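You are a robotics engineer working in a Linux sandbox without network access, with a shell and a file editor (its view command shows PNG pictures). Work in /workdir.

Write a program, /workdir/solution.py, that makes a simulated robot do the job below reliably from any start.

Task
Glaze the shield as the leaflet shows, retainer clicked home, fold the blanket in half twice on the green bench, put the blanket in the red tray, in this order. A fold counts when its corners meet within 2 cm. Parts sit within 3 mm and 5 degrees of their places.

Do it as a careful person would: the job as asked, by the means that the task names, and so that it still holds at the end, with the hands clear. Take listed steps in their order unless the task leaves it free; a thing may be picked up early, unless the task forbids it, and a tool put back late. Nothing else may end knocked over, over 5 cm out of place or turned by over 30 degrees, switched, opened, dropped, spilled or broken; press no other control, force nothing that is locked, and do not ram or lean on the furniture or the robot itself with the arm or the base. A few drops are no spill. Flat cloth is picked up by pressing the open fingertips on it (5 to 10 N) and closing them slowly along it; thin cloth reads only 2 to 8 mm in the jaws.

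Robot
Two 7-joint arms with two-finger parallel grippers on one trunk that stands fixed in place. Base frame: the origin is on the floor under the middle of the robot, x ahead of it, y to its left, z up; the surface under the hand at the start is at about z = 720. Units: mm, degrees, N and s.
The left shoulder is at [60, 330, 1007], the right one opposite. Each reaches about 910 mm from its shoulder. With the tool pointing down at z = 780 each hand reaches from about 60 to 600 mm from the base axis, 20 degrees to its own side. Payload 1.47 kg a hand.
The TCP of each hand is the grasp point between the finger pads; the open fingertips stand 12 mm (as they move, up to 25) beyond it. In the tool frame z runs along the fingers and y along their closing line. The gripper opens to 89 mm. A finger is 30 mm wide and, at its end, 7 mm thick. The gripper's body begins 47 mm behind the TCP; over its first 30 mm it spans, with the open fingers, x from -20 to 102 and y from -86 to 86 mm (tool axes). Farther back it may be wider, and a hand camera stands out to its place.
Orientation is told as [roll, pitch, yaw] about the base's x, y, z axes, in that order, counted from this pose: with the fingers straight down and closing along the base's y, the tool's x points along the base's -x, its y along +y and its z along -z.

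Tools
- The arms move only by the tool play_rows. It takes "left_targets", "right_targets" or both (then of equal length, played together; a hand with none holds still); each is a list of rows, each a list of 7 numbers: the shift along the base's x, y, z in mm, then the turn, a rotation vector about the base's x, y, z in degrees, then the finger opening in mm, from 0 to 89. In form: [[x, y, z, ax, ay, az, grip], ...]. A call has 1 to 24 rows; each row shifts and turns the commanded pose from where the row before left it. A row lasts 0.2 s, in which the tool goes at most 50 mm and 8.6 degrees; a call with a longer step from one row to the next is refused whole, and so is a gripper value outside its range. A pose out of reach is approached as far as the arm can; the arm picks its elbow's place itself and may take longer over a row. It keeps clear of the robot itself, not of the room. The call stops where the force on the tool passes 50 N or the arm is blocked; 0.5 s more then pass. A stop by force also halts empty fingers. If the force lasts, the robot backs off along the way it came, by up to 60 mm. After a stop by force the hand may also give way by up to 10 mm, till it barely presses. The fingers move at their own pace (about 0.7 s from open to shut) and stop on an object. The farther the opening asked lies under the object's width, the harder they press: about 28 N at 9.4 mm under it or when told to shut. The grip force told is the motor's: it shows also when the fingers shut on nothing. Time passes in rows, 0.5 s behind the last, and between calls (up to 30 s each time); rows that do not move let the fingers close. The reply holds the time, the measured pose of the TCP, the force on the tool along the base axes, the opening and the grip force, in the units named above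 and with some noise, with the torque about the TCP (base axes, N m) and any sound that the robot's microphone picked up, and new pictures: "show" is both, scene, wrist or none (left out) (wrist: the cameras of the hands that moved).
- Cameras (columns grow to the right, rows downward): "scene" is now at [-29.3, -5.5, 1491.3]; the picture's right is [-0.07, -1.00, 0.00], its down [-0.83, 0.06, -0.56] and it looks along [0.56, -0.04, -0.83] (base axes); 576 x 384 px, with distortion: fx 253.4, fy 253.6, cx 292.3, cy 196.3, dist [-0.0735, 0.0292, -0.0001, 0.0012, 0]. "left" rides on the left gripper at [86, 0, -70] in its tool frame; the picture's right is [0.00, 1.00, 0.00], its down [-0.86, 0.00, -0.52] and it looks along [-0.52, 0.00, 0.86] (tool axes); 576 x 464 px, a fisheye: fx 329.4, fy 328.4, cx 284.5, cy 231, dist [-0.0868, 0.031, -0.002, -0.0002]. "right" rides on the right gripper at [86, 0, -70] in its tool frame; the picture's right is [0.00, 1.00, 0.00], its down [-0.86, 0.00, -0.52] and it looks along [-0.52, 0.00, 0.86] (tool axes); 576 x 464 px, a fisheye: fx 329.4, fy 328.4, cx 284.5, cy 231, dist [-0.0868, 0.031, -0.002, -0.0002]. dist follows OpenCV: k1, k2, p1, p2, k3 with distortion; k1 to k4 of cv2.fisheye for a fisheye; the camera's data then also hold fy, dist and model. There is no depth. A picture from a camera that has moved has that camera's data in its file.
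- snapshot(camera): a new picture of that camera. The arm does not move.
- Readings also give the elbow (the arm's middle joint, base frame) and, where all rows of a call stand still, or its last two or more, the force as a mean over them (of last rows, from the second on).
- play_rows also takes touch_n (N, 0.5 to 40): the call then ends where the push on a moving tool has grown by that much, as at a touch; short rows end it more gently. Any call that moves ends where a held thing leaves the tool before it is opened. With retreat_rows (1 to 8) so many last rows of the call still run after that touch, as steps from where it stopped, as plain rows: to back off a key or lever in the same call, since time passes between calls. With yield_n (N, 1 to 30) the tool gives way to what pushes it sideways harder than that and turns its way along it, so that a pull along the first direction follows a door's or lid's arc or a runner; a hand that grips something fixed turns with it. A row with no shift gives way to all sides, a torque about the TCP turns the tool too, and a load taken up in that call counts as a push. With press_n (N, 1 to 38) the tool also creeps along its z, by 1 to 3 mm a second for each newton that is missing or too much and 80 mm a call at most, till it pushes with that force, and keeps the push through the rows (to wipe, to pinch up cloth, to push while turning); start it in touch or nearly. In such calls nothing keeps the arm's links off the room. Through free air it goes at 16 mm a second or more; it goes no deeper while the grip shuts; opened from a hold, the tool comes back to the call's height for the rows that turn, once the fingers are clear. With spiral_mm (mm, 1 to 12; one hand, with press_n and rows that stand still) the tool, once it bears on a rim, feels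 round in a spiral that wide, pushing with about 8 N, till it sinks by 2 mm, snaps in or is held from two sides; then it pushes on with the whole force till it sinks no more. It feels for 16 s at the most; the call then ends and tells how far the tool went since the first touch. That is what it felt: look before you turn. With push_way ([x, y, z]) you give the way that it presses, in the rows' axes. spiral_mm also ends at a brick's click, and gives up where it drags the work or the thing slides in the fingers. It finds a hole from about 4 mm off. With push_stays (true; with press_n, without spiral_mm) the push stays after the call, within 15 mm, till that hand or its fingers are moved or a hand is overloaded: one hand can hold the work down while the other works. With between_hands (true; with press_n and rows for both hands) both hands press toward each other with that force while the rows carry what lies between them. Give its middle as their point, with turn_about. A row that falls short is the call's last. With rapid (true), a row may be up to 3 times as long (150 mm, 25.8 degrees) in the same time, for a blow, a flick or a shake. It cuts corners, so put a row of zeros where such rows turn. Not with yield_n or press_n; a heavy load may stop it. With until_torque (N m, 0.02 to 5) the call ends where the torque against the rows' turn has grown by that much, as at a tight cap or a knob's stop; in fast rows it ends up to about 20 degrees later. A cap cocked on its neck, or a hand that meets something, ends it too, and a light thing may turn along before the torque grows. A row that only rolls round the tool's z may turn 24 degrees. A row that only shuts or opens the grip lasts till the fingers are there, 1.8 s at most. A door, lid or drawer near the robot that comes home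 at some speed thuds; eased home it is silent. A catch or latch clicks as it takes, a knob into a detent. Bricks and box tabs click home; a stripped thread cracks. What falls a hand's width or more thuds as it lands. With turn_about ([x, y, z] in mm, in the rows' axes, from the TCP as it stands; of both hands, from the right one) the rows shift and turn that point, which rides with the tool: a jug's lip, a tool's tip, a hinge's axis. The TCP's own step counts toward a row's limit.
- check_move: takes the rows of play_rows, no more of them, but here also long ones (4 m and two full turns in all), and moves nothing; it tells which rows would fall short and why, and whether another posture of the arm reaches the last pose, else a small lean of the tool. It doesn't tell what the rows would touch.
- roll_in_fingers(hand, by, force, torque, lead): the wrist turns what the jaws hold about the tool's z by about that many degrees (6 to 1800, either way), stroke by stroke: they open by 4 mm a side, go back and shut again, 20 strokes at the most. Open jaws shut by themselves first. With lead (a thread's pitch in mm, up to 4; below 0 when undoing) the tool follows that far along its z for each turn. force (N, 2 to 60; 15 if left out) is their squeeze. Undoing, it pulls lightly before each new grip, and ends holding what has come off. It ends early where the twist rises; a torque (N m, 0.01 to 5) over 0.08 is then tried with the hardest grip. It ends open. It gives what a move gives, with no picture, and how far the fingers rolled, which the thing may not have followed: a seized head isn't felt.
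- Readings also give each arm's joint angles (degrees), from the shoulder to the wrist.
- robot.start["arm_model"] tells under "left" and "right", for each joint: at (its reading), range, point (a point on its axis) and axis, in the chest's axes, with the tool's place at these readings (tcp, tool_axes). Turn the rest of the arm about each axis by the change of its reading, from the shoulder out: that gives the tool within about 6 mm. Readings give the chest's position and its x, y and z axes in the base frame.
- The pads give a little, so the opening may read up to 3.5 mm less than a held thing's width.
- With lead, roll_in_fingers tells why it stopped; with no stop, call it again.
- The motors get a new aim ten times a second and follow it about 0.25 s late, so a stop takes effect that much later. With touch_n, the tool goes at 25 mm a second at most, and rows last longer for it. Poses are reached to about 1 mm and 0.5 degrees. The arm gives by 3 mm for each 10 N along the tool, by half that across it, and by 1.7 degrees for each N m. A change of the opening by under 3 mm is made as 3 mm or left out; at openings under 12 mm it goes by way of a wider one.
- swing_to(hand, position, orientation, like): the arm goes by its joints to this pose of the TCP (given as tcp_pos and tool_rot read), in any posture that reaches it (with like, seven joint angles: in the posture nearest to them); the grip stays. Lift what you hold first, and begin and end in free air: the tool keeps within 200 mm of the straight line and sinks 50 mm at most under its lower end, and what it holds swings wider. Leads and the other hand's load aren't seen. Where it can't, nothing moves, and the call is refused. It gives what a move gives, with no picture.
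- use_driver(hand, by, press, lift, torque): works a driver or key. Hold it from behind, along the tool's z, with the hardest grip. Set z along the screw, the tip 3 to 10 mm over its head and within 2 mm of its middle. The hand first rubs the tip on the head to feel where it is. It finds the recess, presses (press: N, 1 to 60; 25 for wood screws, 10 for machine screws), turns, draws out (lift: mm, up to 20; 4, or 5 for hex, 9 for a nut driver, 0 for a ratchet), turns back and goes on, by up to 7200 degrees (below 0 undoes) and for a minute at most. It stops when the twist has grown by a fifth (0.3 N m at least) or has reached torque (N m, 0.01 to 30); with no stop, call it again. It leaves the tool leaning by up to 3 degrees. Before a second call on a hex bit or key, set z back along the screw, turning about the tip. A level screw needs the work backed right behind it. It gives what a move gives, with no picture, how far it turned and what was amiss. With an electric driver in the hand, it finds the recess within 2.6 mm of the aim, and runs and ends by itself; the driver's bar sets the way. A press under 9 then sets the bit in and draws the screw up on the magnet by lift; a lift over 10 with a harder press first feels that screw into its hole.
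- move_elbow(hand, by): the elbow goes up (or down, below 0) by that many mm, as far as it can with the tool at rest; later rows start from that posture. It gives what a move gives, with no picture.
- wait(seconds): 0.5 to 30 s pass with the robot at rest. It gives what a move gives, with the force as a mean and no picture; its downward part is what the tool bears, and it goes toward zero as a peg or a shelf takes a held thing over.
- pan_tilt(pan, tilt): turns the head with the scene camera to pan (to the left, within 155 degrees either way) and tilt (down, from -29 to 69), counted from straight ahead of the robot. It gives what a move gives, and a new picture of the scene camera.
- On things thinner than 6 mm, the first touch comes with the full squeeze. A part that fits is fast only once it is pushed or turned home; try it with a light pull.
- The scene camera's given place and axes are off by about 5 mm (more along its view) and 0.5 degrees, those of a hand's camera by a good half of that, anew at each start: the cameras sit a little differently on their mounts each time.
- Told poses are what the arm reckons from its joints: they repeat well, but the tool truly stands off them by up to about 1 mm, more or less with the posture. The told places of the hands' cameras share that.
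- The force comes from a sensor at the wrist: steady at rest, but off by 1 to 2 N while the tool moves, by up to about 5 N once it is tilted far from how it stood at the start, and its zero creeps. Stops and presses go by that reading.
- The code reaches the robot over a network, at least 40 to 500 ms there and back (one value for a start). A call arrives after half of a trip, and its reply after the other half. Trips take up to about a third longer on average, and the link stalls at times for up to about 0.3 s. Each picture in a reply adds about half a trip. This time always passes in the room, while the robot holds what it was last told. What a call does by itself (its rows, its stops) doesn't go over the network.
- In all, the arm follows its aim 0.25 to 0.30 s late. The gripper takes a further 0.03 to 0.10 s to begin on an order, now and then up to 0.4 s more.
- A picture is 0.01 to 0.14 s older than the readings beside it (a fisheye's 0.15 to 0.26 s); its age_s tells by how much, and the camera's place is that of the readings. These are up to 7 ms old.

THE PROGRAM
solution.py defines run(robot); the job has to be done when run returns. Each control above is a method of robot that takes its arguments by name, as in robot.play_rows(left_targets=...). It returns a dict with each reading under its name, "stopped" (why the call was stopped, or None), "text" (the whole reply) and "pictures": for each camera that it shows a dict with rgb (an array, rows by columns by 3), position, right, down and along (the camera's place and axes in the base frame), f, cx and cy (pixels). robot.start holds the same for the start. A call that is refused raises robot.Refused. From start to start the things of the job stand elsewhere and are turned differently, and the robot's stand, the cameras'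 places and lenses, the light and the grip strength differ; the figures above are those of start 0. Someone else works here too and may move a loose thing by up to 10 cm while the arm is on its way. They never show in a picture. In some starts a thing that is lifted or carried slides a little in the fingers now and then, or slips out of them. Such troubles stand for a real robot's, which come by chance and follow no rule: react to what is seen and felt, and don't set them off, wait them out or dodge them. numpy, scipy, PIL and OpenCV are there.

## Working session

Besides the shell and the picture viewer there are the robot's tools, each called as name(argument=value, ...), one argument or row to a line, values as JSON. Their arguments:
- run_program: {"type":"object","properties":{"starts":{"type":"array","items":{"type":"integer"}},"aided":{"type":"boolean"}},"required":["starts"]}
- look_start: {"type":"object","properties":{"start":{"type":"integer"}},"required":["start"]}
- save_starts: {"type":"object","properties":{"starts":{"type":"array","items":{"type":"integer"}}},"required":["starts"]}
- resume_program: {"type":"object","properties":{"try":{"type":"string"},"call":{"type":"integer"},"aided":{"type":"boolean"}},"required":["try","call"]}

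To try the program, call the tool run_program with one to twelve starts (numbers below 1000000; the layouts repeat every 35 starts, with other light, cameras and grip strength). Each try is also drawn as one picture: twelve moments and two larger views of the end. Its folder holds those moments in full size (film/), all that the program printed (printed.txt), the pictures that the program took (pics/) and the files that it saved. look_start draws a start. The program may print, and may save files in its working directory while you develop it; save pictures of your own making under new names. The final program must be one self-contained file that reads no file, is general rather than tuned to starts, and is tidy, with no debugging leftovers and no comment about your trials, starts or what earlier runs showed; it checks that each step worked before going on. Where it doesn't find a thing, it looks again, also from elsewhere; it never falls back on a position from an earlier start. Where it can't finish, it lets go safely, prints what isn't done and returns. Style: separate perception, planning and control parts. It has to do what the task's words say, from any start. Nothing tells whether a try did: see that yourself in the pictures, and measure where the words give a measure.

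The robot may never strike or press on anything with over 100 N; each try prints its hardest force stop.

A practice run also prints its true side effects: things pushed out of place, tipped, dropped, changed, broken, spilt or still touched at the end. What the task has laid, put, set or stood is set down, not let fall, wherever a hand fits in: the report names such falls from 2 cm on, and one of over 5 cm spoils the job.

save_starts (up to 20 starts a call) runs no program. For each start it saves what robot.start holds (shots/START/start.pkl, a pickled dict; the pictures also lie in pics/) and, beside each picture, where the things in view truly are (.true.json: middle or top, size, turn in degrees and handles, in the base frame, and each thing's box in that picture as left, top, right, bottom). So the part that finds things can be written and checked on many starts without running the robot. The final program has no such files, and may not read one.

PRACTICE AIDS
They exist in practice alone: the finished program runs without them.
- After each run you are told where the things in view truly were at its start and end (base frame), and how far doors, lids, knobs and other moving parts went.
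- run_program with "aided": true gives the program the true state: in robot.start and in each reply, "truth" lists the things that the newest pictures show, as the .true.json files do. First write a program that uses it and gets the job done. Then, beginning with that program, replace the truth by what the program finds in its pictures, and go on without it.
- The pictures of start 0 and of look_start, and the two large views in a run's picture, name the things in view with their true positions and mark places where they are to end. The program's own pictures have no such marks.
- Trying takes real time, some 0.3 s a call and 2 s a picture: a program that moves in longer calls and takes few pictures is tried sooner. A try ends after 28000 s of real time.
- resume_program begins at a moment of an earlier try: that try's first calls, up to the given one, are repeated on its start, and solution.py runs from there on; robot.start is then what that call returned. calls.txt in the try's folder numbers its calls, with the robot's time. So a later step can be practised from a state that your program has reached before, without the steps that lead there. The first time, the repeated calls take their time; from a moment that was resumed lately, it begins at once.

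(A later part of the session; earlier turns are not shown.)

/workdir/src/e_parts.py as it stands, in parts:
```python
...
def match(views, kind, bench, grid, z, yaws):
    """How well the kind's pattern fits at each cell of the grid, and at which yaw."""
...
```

View /tmp/s.png

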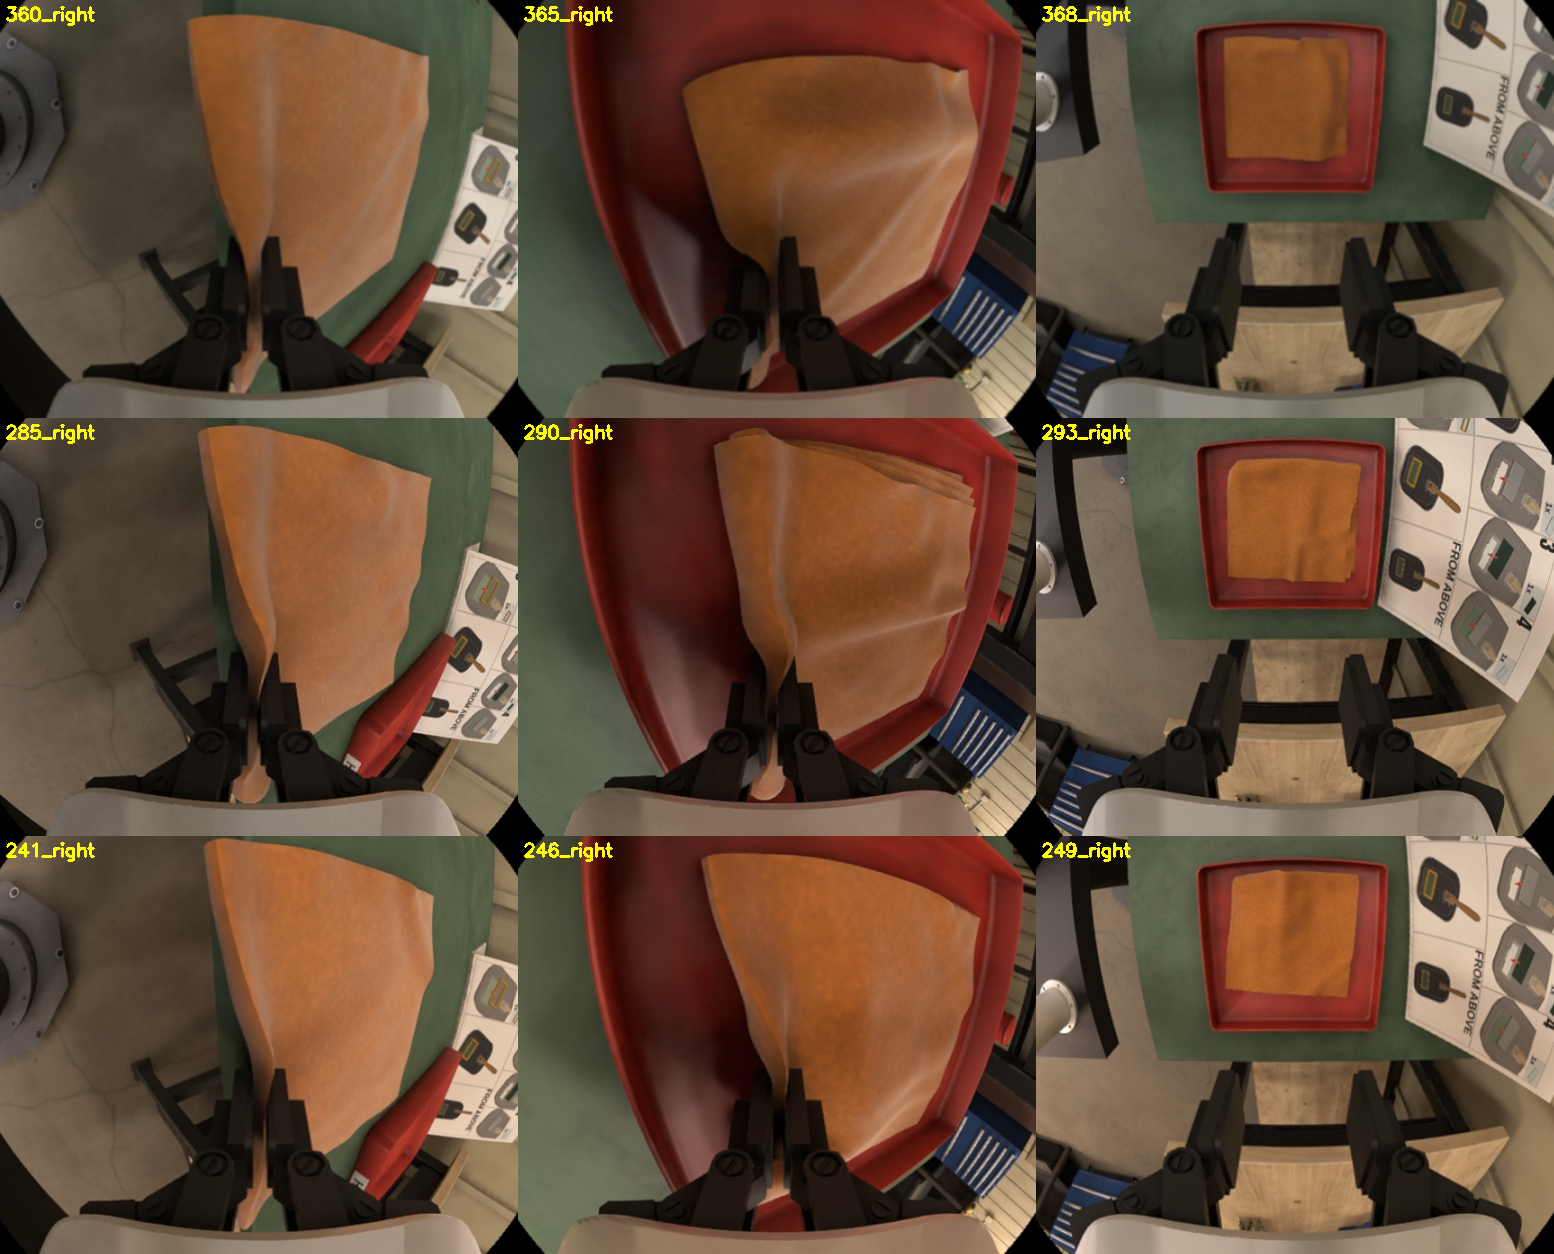

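```bash
cd /workdir; cat > my/er.py <<'E'
import sys,glob,re,ast,numpy as np
np.set_printoptions(precision=0,suppress=True,linewidth=200)
for b in sys.argv[1:]:
  for d in sorted(glob.glob('/workdir/runs/%s_start*'%b),key=lambda d:int(d.split('start')[-1])):
    L=open(d+'/log.txt').read().split('\n'); ears=[]; line=None
    for l in L:
        m=re.match(r'## (\w+) call (\d+) t (\S+) w (\d+) (\[\[.*?\]\]) (\[.*?\])',l)
        if m: last=np.array(ast.literal_eval(m.group(5)),float); call=m.group(2)
        if l.startswith('square'):
            c=last-last.mean(0); near=np.argsort(c[:,0])[:2]; far=np.argsort(c[:,0])[2:]
            NL,NR=near[np.argsort(-c[near,1])]; FL,FR=far[np.argsort(-c[far,1])]
            order=[NL,FL,FR,NR]; stage=0
            print('\n'+d[-9:],call,'NL=%d'%NL,'z(NL,FL,FR,NR)',last[order,2]-720,l[l.index('] [')+2:],end=' ')
        if l.startswith('ear'): print(l[3:],end=' ')
        if l.startswith('patch'):
            stage+=1; c=last[order]
            if stage==1: print('| F1 L%s R%s'%((c[0]-c[1]),(c[3]-c[2])),end=' ')
            else: print('| %d'%np.linalg.norm(c[:,None]-c[None],axis=2).max(),*([c[3]-c[1]] if stage==2 else []),end=' ')
print()
E
python3 my/er.py 042
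```

```text
_start123 250 NL=3 z(NL,FL,FR,NR) [7. 1. 2. 6.] [6.  4.  3.8 7. ]  6.36 left 1  3.94 right 1 
_start123 260 NL=3 z(NL,FL,FR,NR) [8. 1. 2. 6.] [9.5 4.6 5.  6.3] | F1 L[ 2. -9.  9.] R[-5.  2.  6.] | 14 [  1. -14.  -4.] | 14 
_start124 177 NL=1 z(NL,FL,FR,NR) [1. 1. 4. 1.] [5.5 3.7 6.5 4.3]  5.17 left 1  1.57 right 1 
_start124 187 NL=1 z(NL,FL,FR,NR) [1. 1. 4. 1.] [10.9  2.6  5.3  5.4] | F1 L[ -4. -11.   2.] R[-5. -2.  1.] | 16 [ -1. -16.  -2.] | 12 
_start125 194 NL=3 z(NL,FL,FR,NR) [6. 1. 1. 6.] [2.7 5.2 6.4 5.5]  8.68 left 1  6.00 right 1 
_start125 204 NL=3 z(NL,FL,FR,NR) [1. 1. 1. 6.] [8.3 6.3 5.5 5.2] | F1 L[-2. -6.  0.] R[-3.  3.  5.] | 17 [  3. -14.  -5.] | 15 
_start126 247 NL=3 z(NL,FL,FR,NR) [12.  3.  1.  1.] [0.6 3.3 3.9 3.6]  8.76 left 1  2.94 right 1 
_start126 257 NL=3 z(NL,FL,FR,NR) [1. 3. 1. 1.] [9.5 4.8 4.2 2.8] | F1 L[ 0. -5.  2.] R[-3.  2.  1.] | 15 [  5. -10.  -2.] | 13 
_start135 215 NL=3 z(NL,FL,FR,NR) [1. 1. 1. 1.] [ 8.1  4.1  4.5 10.2]  4.32 left 1  2.76 right 1 | F1 L[-5. -9.  2.] R[-4.  0.  1.] | 8 [ 1. -8. -1.] | 13 
_start136 199 NL=1 z(NL,FL,FR,NR) [14.  1.  7.  1.] [8.1 2.2 5.2 6.3]  7.51 left 1  4.60 right 1 
_start136 209 NL=1 z(NL,FL,FR,NR) [8. 1. 7. 1.] [9.2 3.3 4.5 6.1] | F1 L[ -1. -11.   9.] R[-6. -2.  2.] | 17 [ -2. -17.  -4.] | 19 
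_start137 549 NL=1 z(NL,FL,FR,NR) [ 1.  1. 13.  1.] [6.5 1.7 5.1 1.9]  3.32 left 1  2.70 right 1 | F1 L[ -7. -11.   0.] R[-2. -1.  1.] | 39 [-19. -35.   0.] 
_start137 716 NL=3 z(NL,FL,FR,NR) [13.  7.  1.  1.] [ 6.3  4.7  2.9 18.2] 
_start137 776 NL=0 z(NL,FL,FR,NR) [ 1.  1.  4. 20.] [ 3.7  9.9 22.8  5.9] 
_start138 195 NL=1 z(NL,FL,FR,NR) [1. 5. 9. 6.] [6.8 2.9 3.1 2.9]  4.78 left 1  5.56 right 1 
_start138 205 NL=1 z(NL,FL,FR,NR) [1. 5. 9. 6.] [8.6 3.1 3.  3.3] | F1 L[ -1. -12.   3.] R[-1.  1.  8.] | 15 [  3. -15.  -1.] | 12 
_start139 194 NL=3 z(NL,FL,FR,NR) [4. 8. 1. 1.] [ 4.6  4.9  2.2 13.3] 
_start139 237 NL=0 z(NL,FL,FR,NR) [ 1. 10.  9. 17.] [5.5 4.3 2.6 4.3]  1.65 left -1  13.11 right -1 
_start139 247 NL=0 z(NL,FL,FR,NR) [ 1. 10.  9.  8.] [5.8 3.8 1.7 3.5] | F1 L[-4. -1.  2.] R[-1.  5.  9.] 
_start139 401 NL=1 z(NL,FL,FR,NR) [10.  1. 27.  7.] [7.1 2.6 6.6 1.1]  5.14 left 1  4.64 right 1 
_start139 411 NL=1 z(NL,FL,FR,NR) [ 6.  1. 27.  7.] [12.1  3.7  6.2  1.4] | F1 L[  2. -12.   7.] R[ 1.  0. 13.] 
_start139 556 NL=2 z(NL,FL,FR,NR) [ 6. 12.  4.  2.] [5.  2.7 7.4 3.1]  5.44 left 1  4.83 right 1 
_start139 567 NL=2 z(NL,FL,FR,NR) [ 5. 12.  4.  2.] [9.  3.7 7.  3.6] | F1 L[-1.  2.  5.] R[-2.  4.  0.] | 51 [ 24. -42.  -2.] | 51 
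_start140 171 NL=3 z(NL,FL,FR,NR) [1. 1. 1. 1.] [5.1 4.2 4.6 6.9]  2.74 left 1  2.38 right 1 | F1 L[-5. -8.  1.] R[-3.  0.  2.] | 36 [-14. -34.  -2.] 
_start140 293 NL=0 z(NL,FL,FR,NR) [1. 1. 1. 1.] [3.2 6.4 5.4 5.6]  2.86 left 1  5.00 right 1 | F1 L[-6. -3.  2.] R[-3.  8.  1.] | 12 [ 6. -5. -4.] | 36 
_start145 192 NL=3 z(NL,FL,FR,NR) [1. 1. 1. 1.] [8.4 5.4 6.7 7.1]  3.78 left 1  3.08 right 1 | F1 L[ -5. -10.   1.] R[-4. -2.  2.] | 16 [  1. -16.  -4.] | 13 
_start156 228 NL=3 z(NL,FL,FR,NR) [ 2.  1. 12.  4.] [2.7 2.8 5.4 4.5]  1.40 left 1  0.60 right 1 | F1 L[-5. -4.  2.] R[-3. -1. 11.] | 11 [ -3. -10.  -4.] | 27 
```

```bash
cd /workdir; tail -42 runs/042_start139/log.txt | cut -c1-230; ls runs/042_start139/v | tail -22 | tr '\n' ' '
```

```text
together None [2.4, 2.8]
## survey call 537 t 1240.90 w 4488 [[576, -238, 724], [574, 144, 732], [287, 155, 624], [271, -219, 633]] [382, 287, 374, 305, 487, 472] [399.9 313.7] 0.95
far depth 296.23 {'left': np.float64(7.127629053189944), 'right': np.float64(4.744142997440226)}
## survey call 547 t 1259.60 w 4521 [[688, -238, 724], [689, 144, 729], [307, 155, 726], [318, -206, 742]] [382, 382, 361, 371, 547, 510] [403.5 399. ] 0.95
## swept call 554 t 1273.80 w 4553 [[682, -245, 724], [691, 138, 732], [308, 156, 726], [294, -226, 723]] [383, 383, 382, 388, 548, 538]
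## survey call 556 t 1279.90 w 4559 [[682, -245, 724], [691, 138, 732], [308, 156, 726], [294, -226, 722]] [383, 383, 382, 388, 548, 538] [402.5 401.3] 0.97
square [391.7 393.2 391.4 395.1] [5.  2.7 7.4 3.1]
## survey call 557 t 1282.50 w 4563 [[682, -245, 724], [691, 138, 732], [308, 156, 726], [294, -226, 722]] [383, 383, 382, 388, 548, 538] [178. 168.] 0.98
ear 5.44 left 1
## survey call 559 t 1286.80 w 4569 [[682, -245, 724], [691, 138, 732], [308, 156, 726], [294, -226, 722]] [383, 383, 382, 388, 548, 538] [179. 172.] 0.96
ear 4.83 right 1
## survey call 567 t 1304.60 w 4598 [[681, -244, 724], [691, 138, 732], [311, 157, 725], [294, -226, 722]] [382, 380, 383, 387, 545, 538] [401.5 401.4] 0.97
square [397.6 390.5 390.  394.4] [9.  3.7 7.  3.6]
pinch [('left', [505.0, 141.0, 743.0], [0.0, 0.0], 2.8), ('right', [488.0, -221.0, 743.0], [0.0, 0.0], 2.4)]
together None [2.8, 2.4]
together stopped in row 4 (left hand): the force on the tool changed by as much [2.8, 2.4]
stretched 371.90
together None [2.8, 2.4]
## placed call 577 t 1334.60 w 4700 [[316, -234, 723], [316, 156, 721], [315, 158, 725], [314, -230, 723]] [390, 2, 388, 4, 392, 386] [490. 147. 729.] [ 488. -218.  729.]
## survey call 581 t 1342.00 w 4714 [[316, -234, 723], [316, 156, 721], [315, 158, 726], [314, -230, 723]] [390, 2, 388, 4, 392, 386] [406.5 204.8] 0.97
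patch [406.5 204.8] 0.967
pinch [('left', [493.0, -32.0, 743.0], [0.0, 0.0], 5.2), ('right', [335.0, -32.0, 743.0], [0.0, 0.0], 4.0)]
## gripped call 588 t 1358.80 w 4775 [[315, -213, 723], [317, 142, 721], [315, 143, 724], [313, -209, 723]] [355, 2, 352, 4, 356, 351]
pinch [('left', [493.0, -32.0, 743.0], [0.0, 0.0], 4.0), ('right', [335.0, -32.0, 743.0], [0.0, 0.0], 5.2)]
## gripped call 593 t 1372.30 w 4865 [[314, -198, 723], [315, 127, 721], [313, 127, 724], [312, -193, 723]] [325, 2, 320, 5, 325, 320]
together None [4.0, 5.2]
## lifted call 594 t 1375.30 w 4883 [[410, 156, 747], [416, 162, 751], [403, 173, 763], [410, 145, 752]] [8, 17, 28, 11, 18, 18] [588. 155. 917.] [431. 155. 917.]
together None [4.0, 5.2]
## placed call 596 t 1380.40 w 4912 [[413, 47, 721], [416, 47, 723], [407, 44, 727], [440, 5, 721]] [3, 9, 51, 49, 6, 48] [ 589. -115.  732.] [ 431. -115.  733.]
## survey call 601 t 1392.60 w 4929 [[413, 48, 721], [416, 48, 723], [407, 45, 727], [440, 6, 721]] [3, 9, 51, 49, 6, 48] [208.5 207.8] 0.96
patch [208.5 207.8] 0.959
ROUND 2 True True
face 285.87 284.61
## survey call 614 t 1420.00 w 4967 [[462, 57, 721], [462, 54, 723], [458, 62, 729], [421, 28, 721]] [3, 8, 50, 50, 6, 48] [210.  209.6] 0.96
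at ledge [0.8 1.5] 1.17
ledge 8.00 [ 16.  17.  51. 153. -95.  46.  61.]
## gripped call 618 t 1433.60 w 4993 [[458, 56, 721], [457, 53, 723], [450, 60, 731], [416, 28, 721]] [3, 9, 46, 50, 8, 48]
## lifted call 621 t 1444.30 w 5033 [[613, -580, 732], [610, -598, 736], [620, -604, 747], [597, -566, 747]] [18, 11, 44, 21, 25, 34] [395. 305. 927.] [ 558. -599.  920.]
## placed call 623 t 1449.70 w 5059 [[658, -505, 725], [647, -508, 725], [652, -501, 735], [625, -465, 725]] [11, 8, 45, 51, 7, 48] [395. 305. 927.] [ 558. -335.  735.]
## survey call 626 t 1455.80 w 5073 [[658, -505, 725], [647, -508, 725], [653, -501, 735], [625, -466, 725]] [11, 9, 44, 51, 6, 47] [205. 205.] 0.97
patch [205. 205.] 0.972
FINISHED 5074
593_right.json 593_right.png 596_left.json 596_left.png 596_right.json 596_right.png 601_left.json 601_left.png 603_right.json 603_right.png 614_right.json 614_right.png 618_left.json 618_left.png 618_right.json 618_right.png 623_left.json 623_left.png 623_right.json 623_right.png 626_right.json 626_right.png 
```

```bash
cd /workdir; grep -l fetch_back src/x_* ; for f in $(grep -l fetch_back src/x_*); do echo == $f; cat $f; done; grep -c "^ledge" runs/*/log.txt | grep -v ":[01]$"
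```

```text
runs/020_start0/log.txt:2
runs/020_start19/log.txt:2
runs/020_start22/log.txt:2
runs/020_start30/log.txt:2
runs/021_start0/log.txt:2
runs/021_start11/log.txt:2
runs/021_start19/log.txt:2
runs/021_start22/log.txt:2
```

```bash
cd /workdir; cat src/i_glaze.py
```

```text
class Glazier:
    """Fills the shield's pocket with the left hand. Heights in the pocket are counted from its rim."""

    HAND = "left"
    ORDER = ("cover", "filter", "cover", "retainer")
    CARRY_Z = BENCH_Z + 78
    ATTEMPTS = 40

    def __init__(self, hands):
        self.hands, self.bench, self.pocket, self.stand = hands, None, None, None
        self.rim_z = RIM_Z

    def glaze(self):
        self.find_pocket()
        self.calibrate_camera()
        self.calibrate_fingers()
        floor = -POCKET_DEPTH
        for kind in self.ORDER:
            floor = self.fit_part(kind, floor)

    def fit_part(self, kind, floor):
        """Brings one part to its seat, from wherever it lies or falls; returns the new height of the stack."""
        home, hint, in_the_way, misses = None, None, False, 0
        for _ in range(self.ATTEMPTS):
            part = self.find_part(kind, hint, in_the_way)
            if home is None:
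                self.stand = part if on_stand(part, self.pocket) else self.stand
                home = self.stand if is_thin(part) and self.stand is not None else part
            held = self.pick(part, misses, home, floor)
            misses = misses + 1 if held is None else 0
            inserted = held is not None and self.deliver(kind, held, floor, home)
            hint, in_the_way = self.hands.tips(self.HAND), False
            note("ATTEMPT", kind, misses, held is not None, inserted, hint)
            if inserted and kind == "retainer" and self.clicked():
                return floor + PART_SIZE[kind][2]
            if beyond_shell(self.pocket, hint) < 30:
                if not inserted:
                    self.check_pocket()
                rise = self.feel_stack() - floor
                note("RISE", kind, rise)
                if kind == "retainer":
                    seated = abs(rise - PART_SIZE[kind][2]) < 2.3 and self.press_home()
                else:
                    seated = (0.6 if inserted else PART_SIZE[kind][2] - 1) < rise < PART_SIZE[kind][2] + 1.1
                self.rise()
                if seated:
                    return floor + rise
                in_the_way = rise > 1.0
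        raise Trouble(f"the {kind} would not go into the shield")

    def holding(self):
        return 43 < self.hands.width(self.HAND) < 54 and self.hands.grip[self.HAND] < 43

    def clicked(self):
        return any(word in sound for sound in self.hands.sounds for word in ("snap", "click"))

    def pocket_yaw(self):
        yaw = workable_yaw(self.HAND, self.pocket.centre, self.pocket.yaw, 90)
        self.pocket = self.pocket.facing(yaw)
        return yaw

    def look_at(self, target, height, yaw=180.0, aside=0.0):
        pose = looking_at(self.HAND, at(target, BENCH_Z), height, yaw, aside)
        if self.holding():
            self.hands.go(self.HAND, pose, rest=3, show="wrist")
            return self.hands.view(self.HAND)
        return self.hands.look_from(self.HAND, pose, grip=max(self.hands.grip[self.HAND], 60))

    def measure_pocket(self, guess):
        yaw = workable_yaw(self.HAND, guess.centre, guess.yaw, 90)
        view = self.look_at(guess.centre, 110, yaw, 80 * self.holding())
        box, share = locate_pocket(view, self.bench, guess, 8.0 * (self.pocket is None))
        note("pocket", box.centre, box.yaw, share)
        return Box.level(at(box.centre, self.rim_z), box.yaw, box.size).facing(yaw), share

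    def find_pocket(self):
        places = [(520, 330), (620, 150), (620, 480), (500, -50)]
        for place in places if self.pocket is None else [self.pocket.centre] + places:
            view = self.look_at(place, 380 if self.pocket is None else 200, aside=80 * self.holding())
            self.bench = bench_colour(view) if self.bench is None else self.bench
            if self.bench is None:
                continue
            for _, box in candidates([view], "pocket", self.bench, Grid(view.origin, 400, 2.0), [self.rim_z],
                                     least=0.25)[:3]:
                if within_reach(self.HAND, Pose(box.centre, 0)):
                    box, share = self.measure_pocket(box)
                    if share > (0.7 if self.pocket is None else 0.45):
                        self.pocket = box
                        return
        raise Trouble("the shield's pocket was not found")

    def check_pocket(self):
        """Makes sure that the pocket, which a part may partly hide, is still in its place."""
        box, share = self.measure_pocket(self.pocket)
        if share > 0.7:
            self.pocket = box
        elif share < 0.25:
            self.find_pocket()

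    def calibrate_camera(self):
        """Looks at the pocket from several sides to learn how the camera sits on its mount."""
        for _ in range(3):
            yaw = self.pocket_yaw()
            views = [self.look_at(self.pocket.centre, *where)
                     for where in ((130, yaw, 60), (110, yaw + 90), (100, yaw + 180), (80, yaw))]
            pocket, mount, share = fit_box(views, "pocket", self.bench, self.pocket, [10, 10, 0, 0, 0, 5],
                                           [3, 3, 3, 0.4, 0.4, 0.4], scopes=(16, 12, 7, 4, 2, 1))
            note("calibrated", pocket.centre, pocket.yaw, mount, share)
            if share > 0.85:
                self.hands.remount(self.HAND, mount)
                self.pocket = pocket
                return
            self.find_pocket()
        raise Trouble("the pocket could not be measured")

    def calibrate_fingers(self):
        """Feels the empty pocket's ledge, so that the camera and the fingertips count heights alike."""
        for _ in range(3):
            error = self.feel_stack() + POCKET_DEPTH
            self.rise()
            note("fingers", error)
            if abs(error) < 4.5:
                self.rim_z += error
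                self.pocket = self.pocket._replace(centre=at(self.pocket.centre, self.rim_z))
                self.hands.remount(self.HAND, np.r_[self.hands.mounts[self.HAND][1] @ (0, 0, -error), 0, 0, 0])
                return
            self.find_pocket()
        raise Trouble("the pocket's ledge could not be felt")

    def feel_stack(self):
        """Sets the fingertips on the margins of what lies in the pocket and returns its height."""
        hands, hand = self.hands, self.HAND
        rim = Pose(self.pocket.centre, self.pocket_yaw()).shifted(dz=tip_reach(40))
        above = hands.pose(hand).p[2] - rim.p[2]
        hands.go(hand, rim.shifted(dz=np.clip(above, 4, 22) if above < 15 else 22), step=25)
        hands.lift_elbow(hand)
        hands.set_grip({hand: 40}, rest=0)
        hands.go(hand, rim.shifted(dz=-POCKET_DEPTH - 6), step=3, touch_n=3, rest=2)
        pose = hands.pose(hand)
        note("felt", pose.p - rim.p, hands.width(hand), hands.force(hand))
        return pose.p[2] - tip_reach(hands.width(hand)) - self.rim_z

    def find_part(self, kind, hint, on_pocket):
        """Looks where the part was last, then all round the shield, and measures it from close by.

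        Each place is looked at once more from another side, where fewer of the part's edges need to show."""
        around = [(self.pocket.centre[:2] + shift, height) for shift, height in
                  (((-110, -110), 290), ((-110, 60), 240), ((-60, -300), 290), ((60, -100), 330), ((-120, -30), 170))]
        groups = [around] if hint is None else [[(hint, 190), (hint, 130)], around]
        for places, (side, least) in itertools.product(groups, ((0, 0.6), (90, 0.45))):
            for place, height in places:
                for box in self.sight(kind, place, height, 180 - side, hint, on_pocket):
                    part, share = self.measure_part(kind, box, side)
                    if share > least and self.may_lie(part, on_pocket, 0):
                        return part
        raise Trouble(f"no {kind} was found")

    def sight(self, kind, place, height, yaw, hint, on_pocket):
        """The likeliest places of a part, as seen from this high above a place."""
        view = self.look_at(place, height, yaw)
        found = candidates([view], kind, self.bench, Grid(place, 1.1 * height + 40, 2.0),
                           BENCH_Z + np.array([4, 14, 26]), least=0.4 if hint is None else 0.25)
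        found = [(score, box) for score, box in found[:8] if self.may_lie(box, on_pocket, 10)]
        if hint is not None:
            found.sort(key=lambda pair: np.linalg.norm((pair[1].centre - hint)[:2]) - 200 * pair[0])
        note("candidates", kind, [(round(float(s), 2), b.centre.round().tolist()) for s, b in found[:4]])
        return [box for _, box in found[:3]]

    def may_lie(self, box, on_pocket, doubt):
        """Whether a part can lie there, given whether the fingers felt one in the pocket's way."""
        off = np.linalg.norm(self.pocket.local(box.centre)[:2])
        unseated = off > 15 - doubt or abs(wrap(box.yaw - self.pocket.yaw, 180)) > 15 or not is_thin(box)
        reachable = np.linalg.norm(box.centre[:2] - shoulder(self.HAND)[:2]) > 200
        return off < 85 + doubt if on_pocket else unseated and reachable

    def measure_part(self, kind, box, side):
        yaw = workable_yaw(self.HAND, box.centre, box.yaw + side, 180 - side)
        views = [self.look_at(box.centre, box.centre[2] - BENCH_Z + 105, yaw, aside) for aside in (-35, 35)]
        part, share = locate_part(views, kind, self.bench, box)
        note("measured", kind, None if part is None else (part.centre, round(part.yaw, 1), round(part.tilt, 1)), share)
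        return part, share

    def pick(self, part, misses, home, floor):
        """Grips the part by its long edges and lifts it a little; returns how it lies in the hand, or None."""
        hands, hand = self.hands, self.HAND
        view = hands.view(hand)
        things = clutter(view, self.bench)
        grasps = plan_grasps(hand, part, self.pocket, lambda points: view.sample(points, things))
        choice = misses % (len(grasps) + 1)
        if choice == len(grasps):
            self.drag(part, drag_shift(part, self.pocket, home))
            return None
        pose = above_stack(grasps[choice], self.pocket, floor)
        back = -pose.axes[:, 2]
        hands.lift_elbow(hand)
        hands.go(hand, pose.shifted(*(55 * back)), pose.shifted(*(16 * back)), grip=60, step=25, rest=1)
        touched = hands.go(hand, pose, step=2.5, touch_n=3, rest=1)
        short = (hands.pose(hand).p - pose.p) @ back
        if short < 12:
            hands.set_grip({hand: 38}, rate=6, **({"press_n": 8} if touched else {}))
        note("grip", choice, len(grasps), part.local(pose.p), pose.lean, bool(touched), short, hands.width(hand), hands.force(hand))
        if self.holding():
            held = in_tool(hands.pose(hand), part)
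            hands.go(hand, hands.pose(hand).shifted(dz=20), step=20)
            if self.holding():
                return held._replace(centre=held.centre * (1, 0, 1))
        self.let_go()
        return None

    def drag(self, part, shift):
        """Slides a part along under the shut fingertips."""
        hands, hand = self.hands, self.HAND
        pose = reaching(hand, part.centre, workable_yaw(hand, part.centre, part.yaw, 180))
        hands.go(hand, pose.shifted(dz=50), pose.shifted(dz=14), grip=14, step=25, rest=1)
        hands.go(hand, pose.shifted(dz=-12), step=3, touch_n=3)
        hands.go(hand, hands.pose(hand).shifted(*shift), step=8, press_n=4)
        note("dragged", shift, hands.force(hand))
        self.rise()

    def rise(self):
        for least in (25, 0):
            pose = self.hands.pose(self.HAND)
            if least or pose.p[2] < self.CARRY_Z - 3:
                self.hands.go(self.HAND, pose.with_z(max(pose.p[2] + least, self.CARRY_Z)), step=25)

    def let_go(self):
        self.hands.set_grip({self.HAND: 58}, rate=10)
        self.rise()

    def convey(self, held, centre, yaw, **options):
        """Takes the held part, level and clear of the shell's rim, to above a place; it turns only there."""
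        hands, hand = self.hands, self.HAND
        now = hands.pose(hand)
        start, z = in_room(now, held), self.CARRY_Z - tip_reach(GRIP_WIDTH) + held.size[2] / 2
        lengthwise = start.axes[:2, 0] * np.clip((centre - start.centre)[:2] @ start.axes[:2, 0], -45, 45)
        way = [now.shifted(dz=max(z - start.centre[2], 0))]
        way += [tool_for(held, at(place, z), turn([0, 0, angle]), angle)
                for place, angle in ((start.centre[:2] + lengthwise, now.yaw), (centre, now.yaw), (centre, yaw))]
        hands.go(hand, *way, step=35, **options)

    def deliver(self, kind, held, floor, home):
        """Takes a held part into the pocket, and tells whether it went in; one held askew goes back home."""
        hands, hand = self.hands, self.HAND
        for _ in range(3):
            if self.holding() and held_squarely(held):
                held = self.carry(kind, held)
            if self.holding() and held_squarely(held):
                if self.insert(kind, held, floor):
                    hands.set_grip({hand: 58}, rate=10)
                    pose = hands.pose(hand)
                    self.pocket = self.pocket._replace(centre=at(in_room(pose, held).centre, self.rim_z))
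                    if kind == "retainer":
                        self.rise()
                    else:
                        hands.go(hand, pose.with_z(self.rim_z + tip_reach(40) + 4))
                    return True
                self.rise()
        if self.holding():
            self.put_back(held, home)
        return False

    def carry(self, kind, held):
        """Brings the part over the pocket and measures both."""
        for _ in range(3):
            yaw = self.pocket_yaw()
            if self.holding():
                self.convey(held, self.pocket.point([36, 0, 0]), yaw, rest=3, show="wrist")
            if not self.holding():
                break
            view, pose = self.hands.view(self.HAND), self.hands.pose(self.HAND)
            part, share = locate_held(view, kind, self.bench, in_room(pose, held))
            held = in_tool(pose, part) if share > 0.5 else held
            pocket, _, seen = fit_box([view], "pocket", self.bench, self.pocket, [6, 6, 0, 0, 0, 2],
                                      usable=lambda marks: marks[:, 0] < -NOTCH)
            note("carry", held.centre, Rotation.from_matrix(TOOL_DOWN @ held.axes).as_rotvec(degrees=True), share,
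                 "over", overhang(held), "pocket", pocket.centre - self.pocket.centre, pocket.yaw, seen)
            if seen > 0.7:
                self.pocket = pocket
            if seen > 0.7 or not held_squarely(held):
                break
            self.find_pocket()
        return held

    def insert(self, kind, held, floor):
        """Lowers the held part into the pocket; tells whether it came down between the walls."""
        hands, hand = self.hands, self.HAND
        path = insertion_path(self.pocket, held, floor, hands.pose(hand).yaw)
        hands.go(hand, path[0].shifted(dz=10), path[0], step=20, rest=1)
        if not self.holding():
            return False
        stopped = hands.go(hand, *path[1:], step=1.4, twist=1.1, touch_n=6)
        bottom = self.pocket.local(in_room(hands.pose(hand), held).point([0, 0, -held.size[2] / 2]))
        note("inserted", stopped and stopped[:60], "gap", bottom[2] - floor, bottom, hands.force(hand))
        if not self.holding() or bottom[2] > min(floor + max(overhang(held), 1.0) + 2.5, -1.0):
            return False
        if kind == "retainer":
            self.press_home()
        return True

    def press_home(self):
        self.hands.sounds.clear()
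        self.hands.rest(self.HAND, 14, press_n=35)
        note("press", self.hands.force(self.HAND), self.hands.sounds)
        return self.clicked()

    def put_back(self, held, home):
        """Sets the held part down level where it came from, to be gripped anew."""
        hands, hand = self.hands, self.HAND
        now = hands.pose(hand)
        yaw = workable_yaw(hand, home.centre, home.yaw, now.yaw)
        pose = tool_for(held, home.centre, turn([0, 0, yaw]), yaw)
        if np.linalg.norm((pose.p - now.p)[:2]) > 50:
            self.convey(held, home.centre, yaw)
        if self.holding():
            hands.go(hand, pose.shifted(dz=22), pose.shifted(dz=10), step=25)
        if self.holding():
            hands.go(hand, pose.shifted(dz=-15), step=2.5, touch_n=3)
        self.let_go()
```

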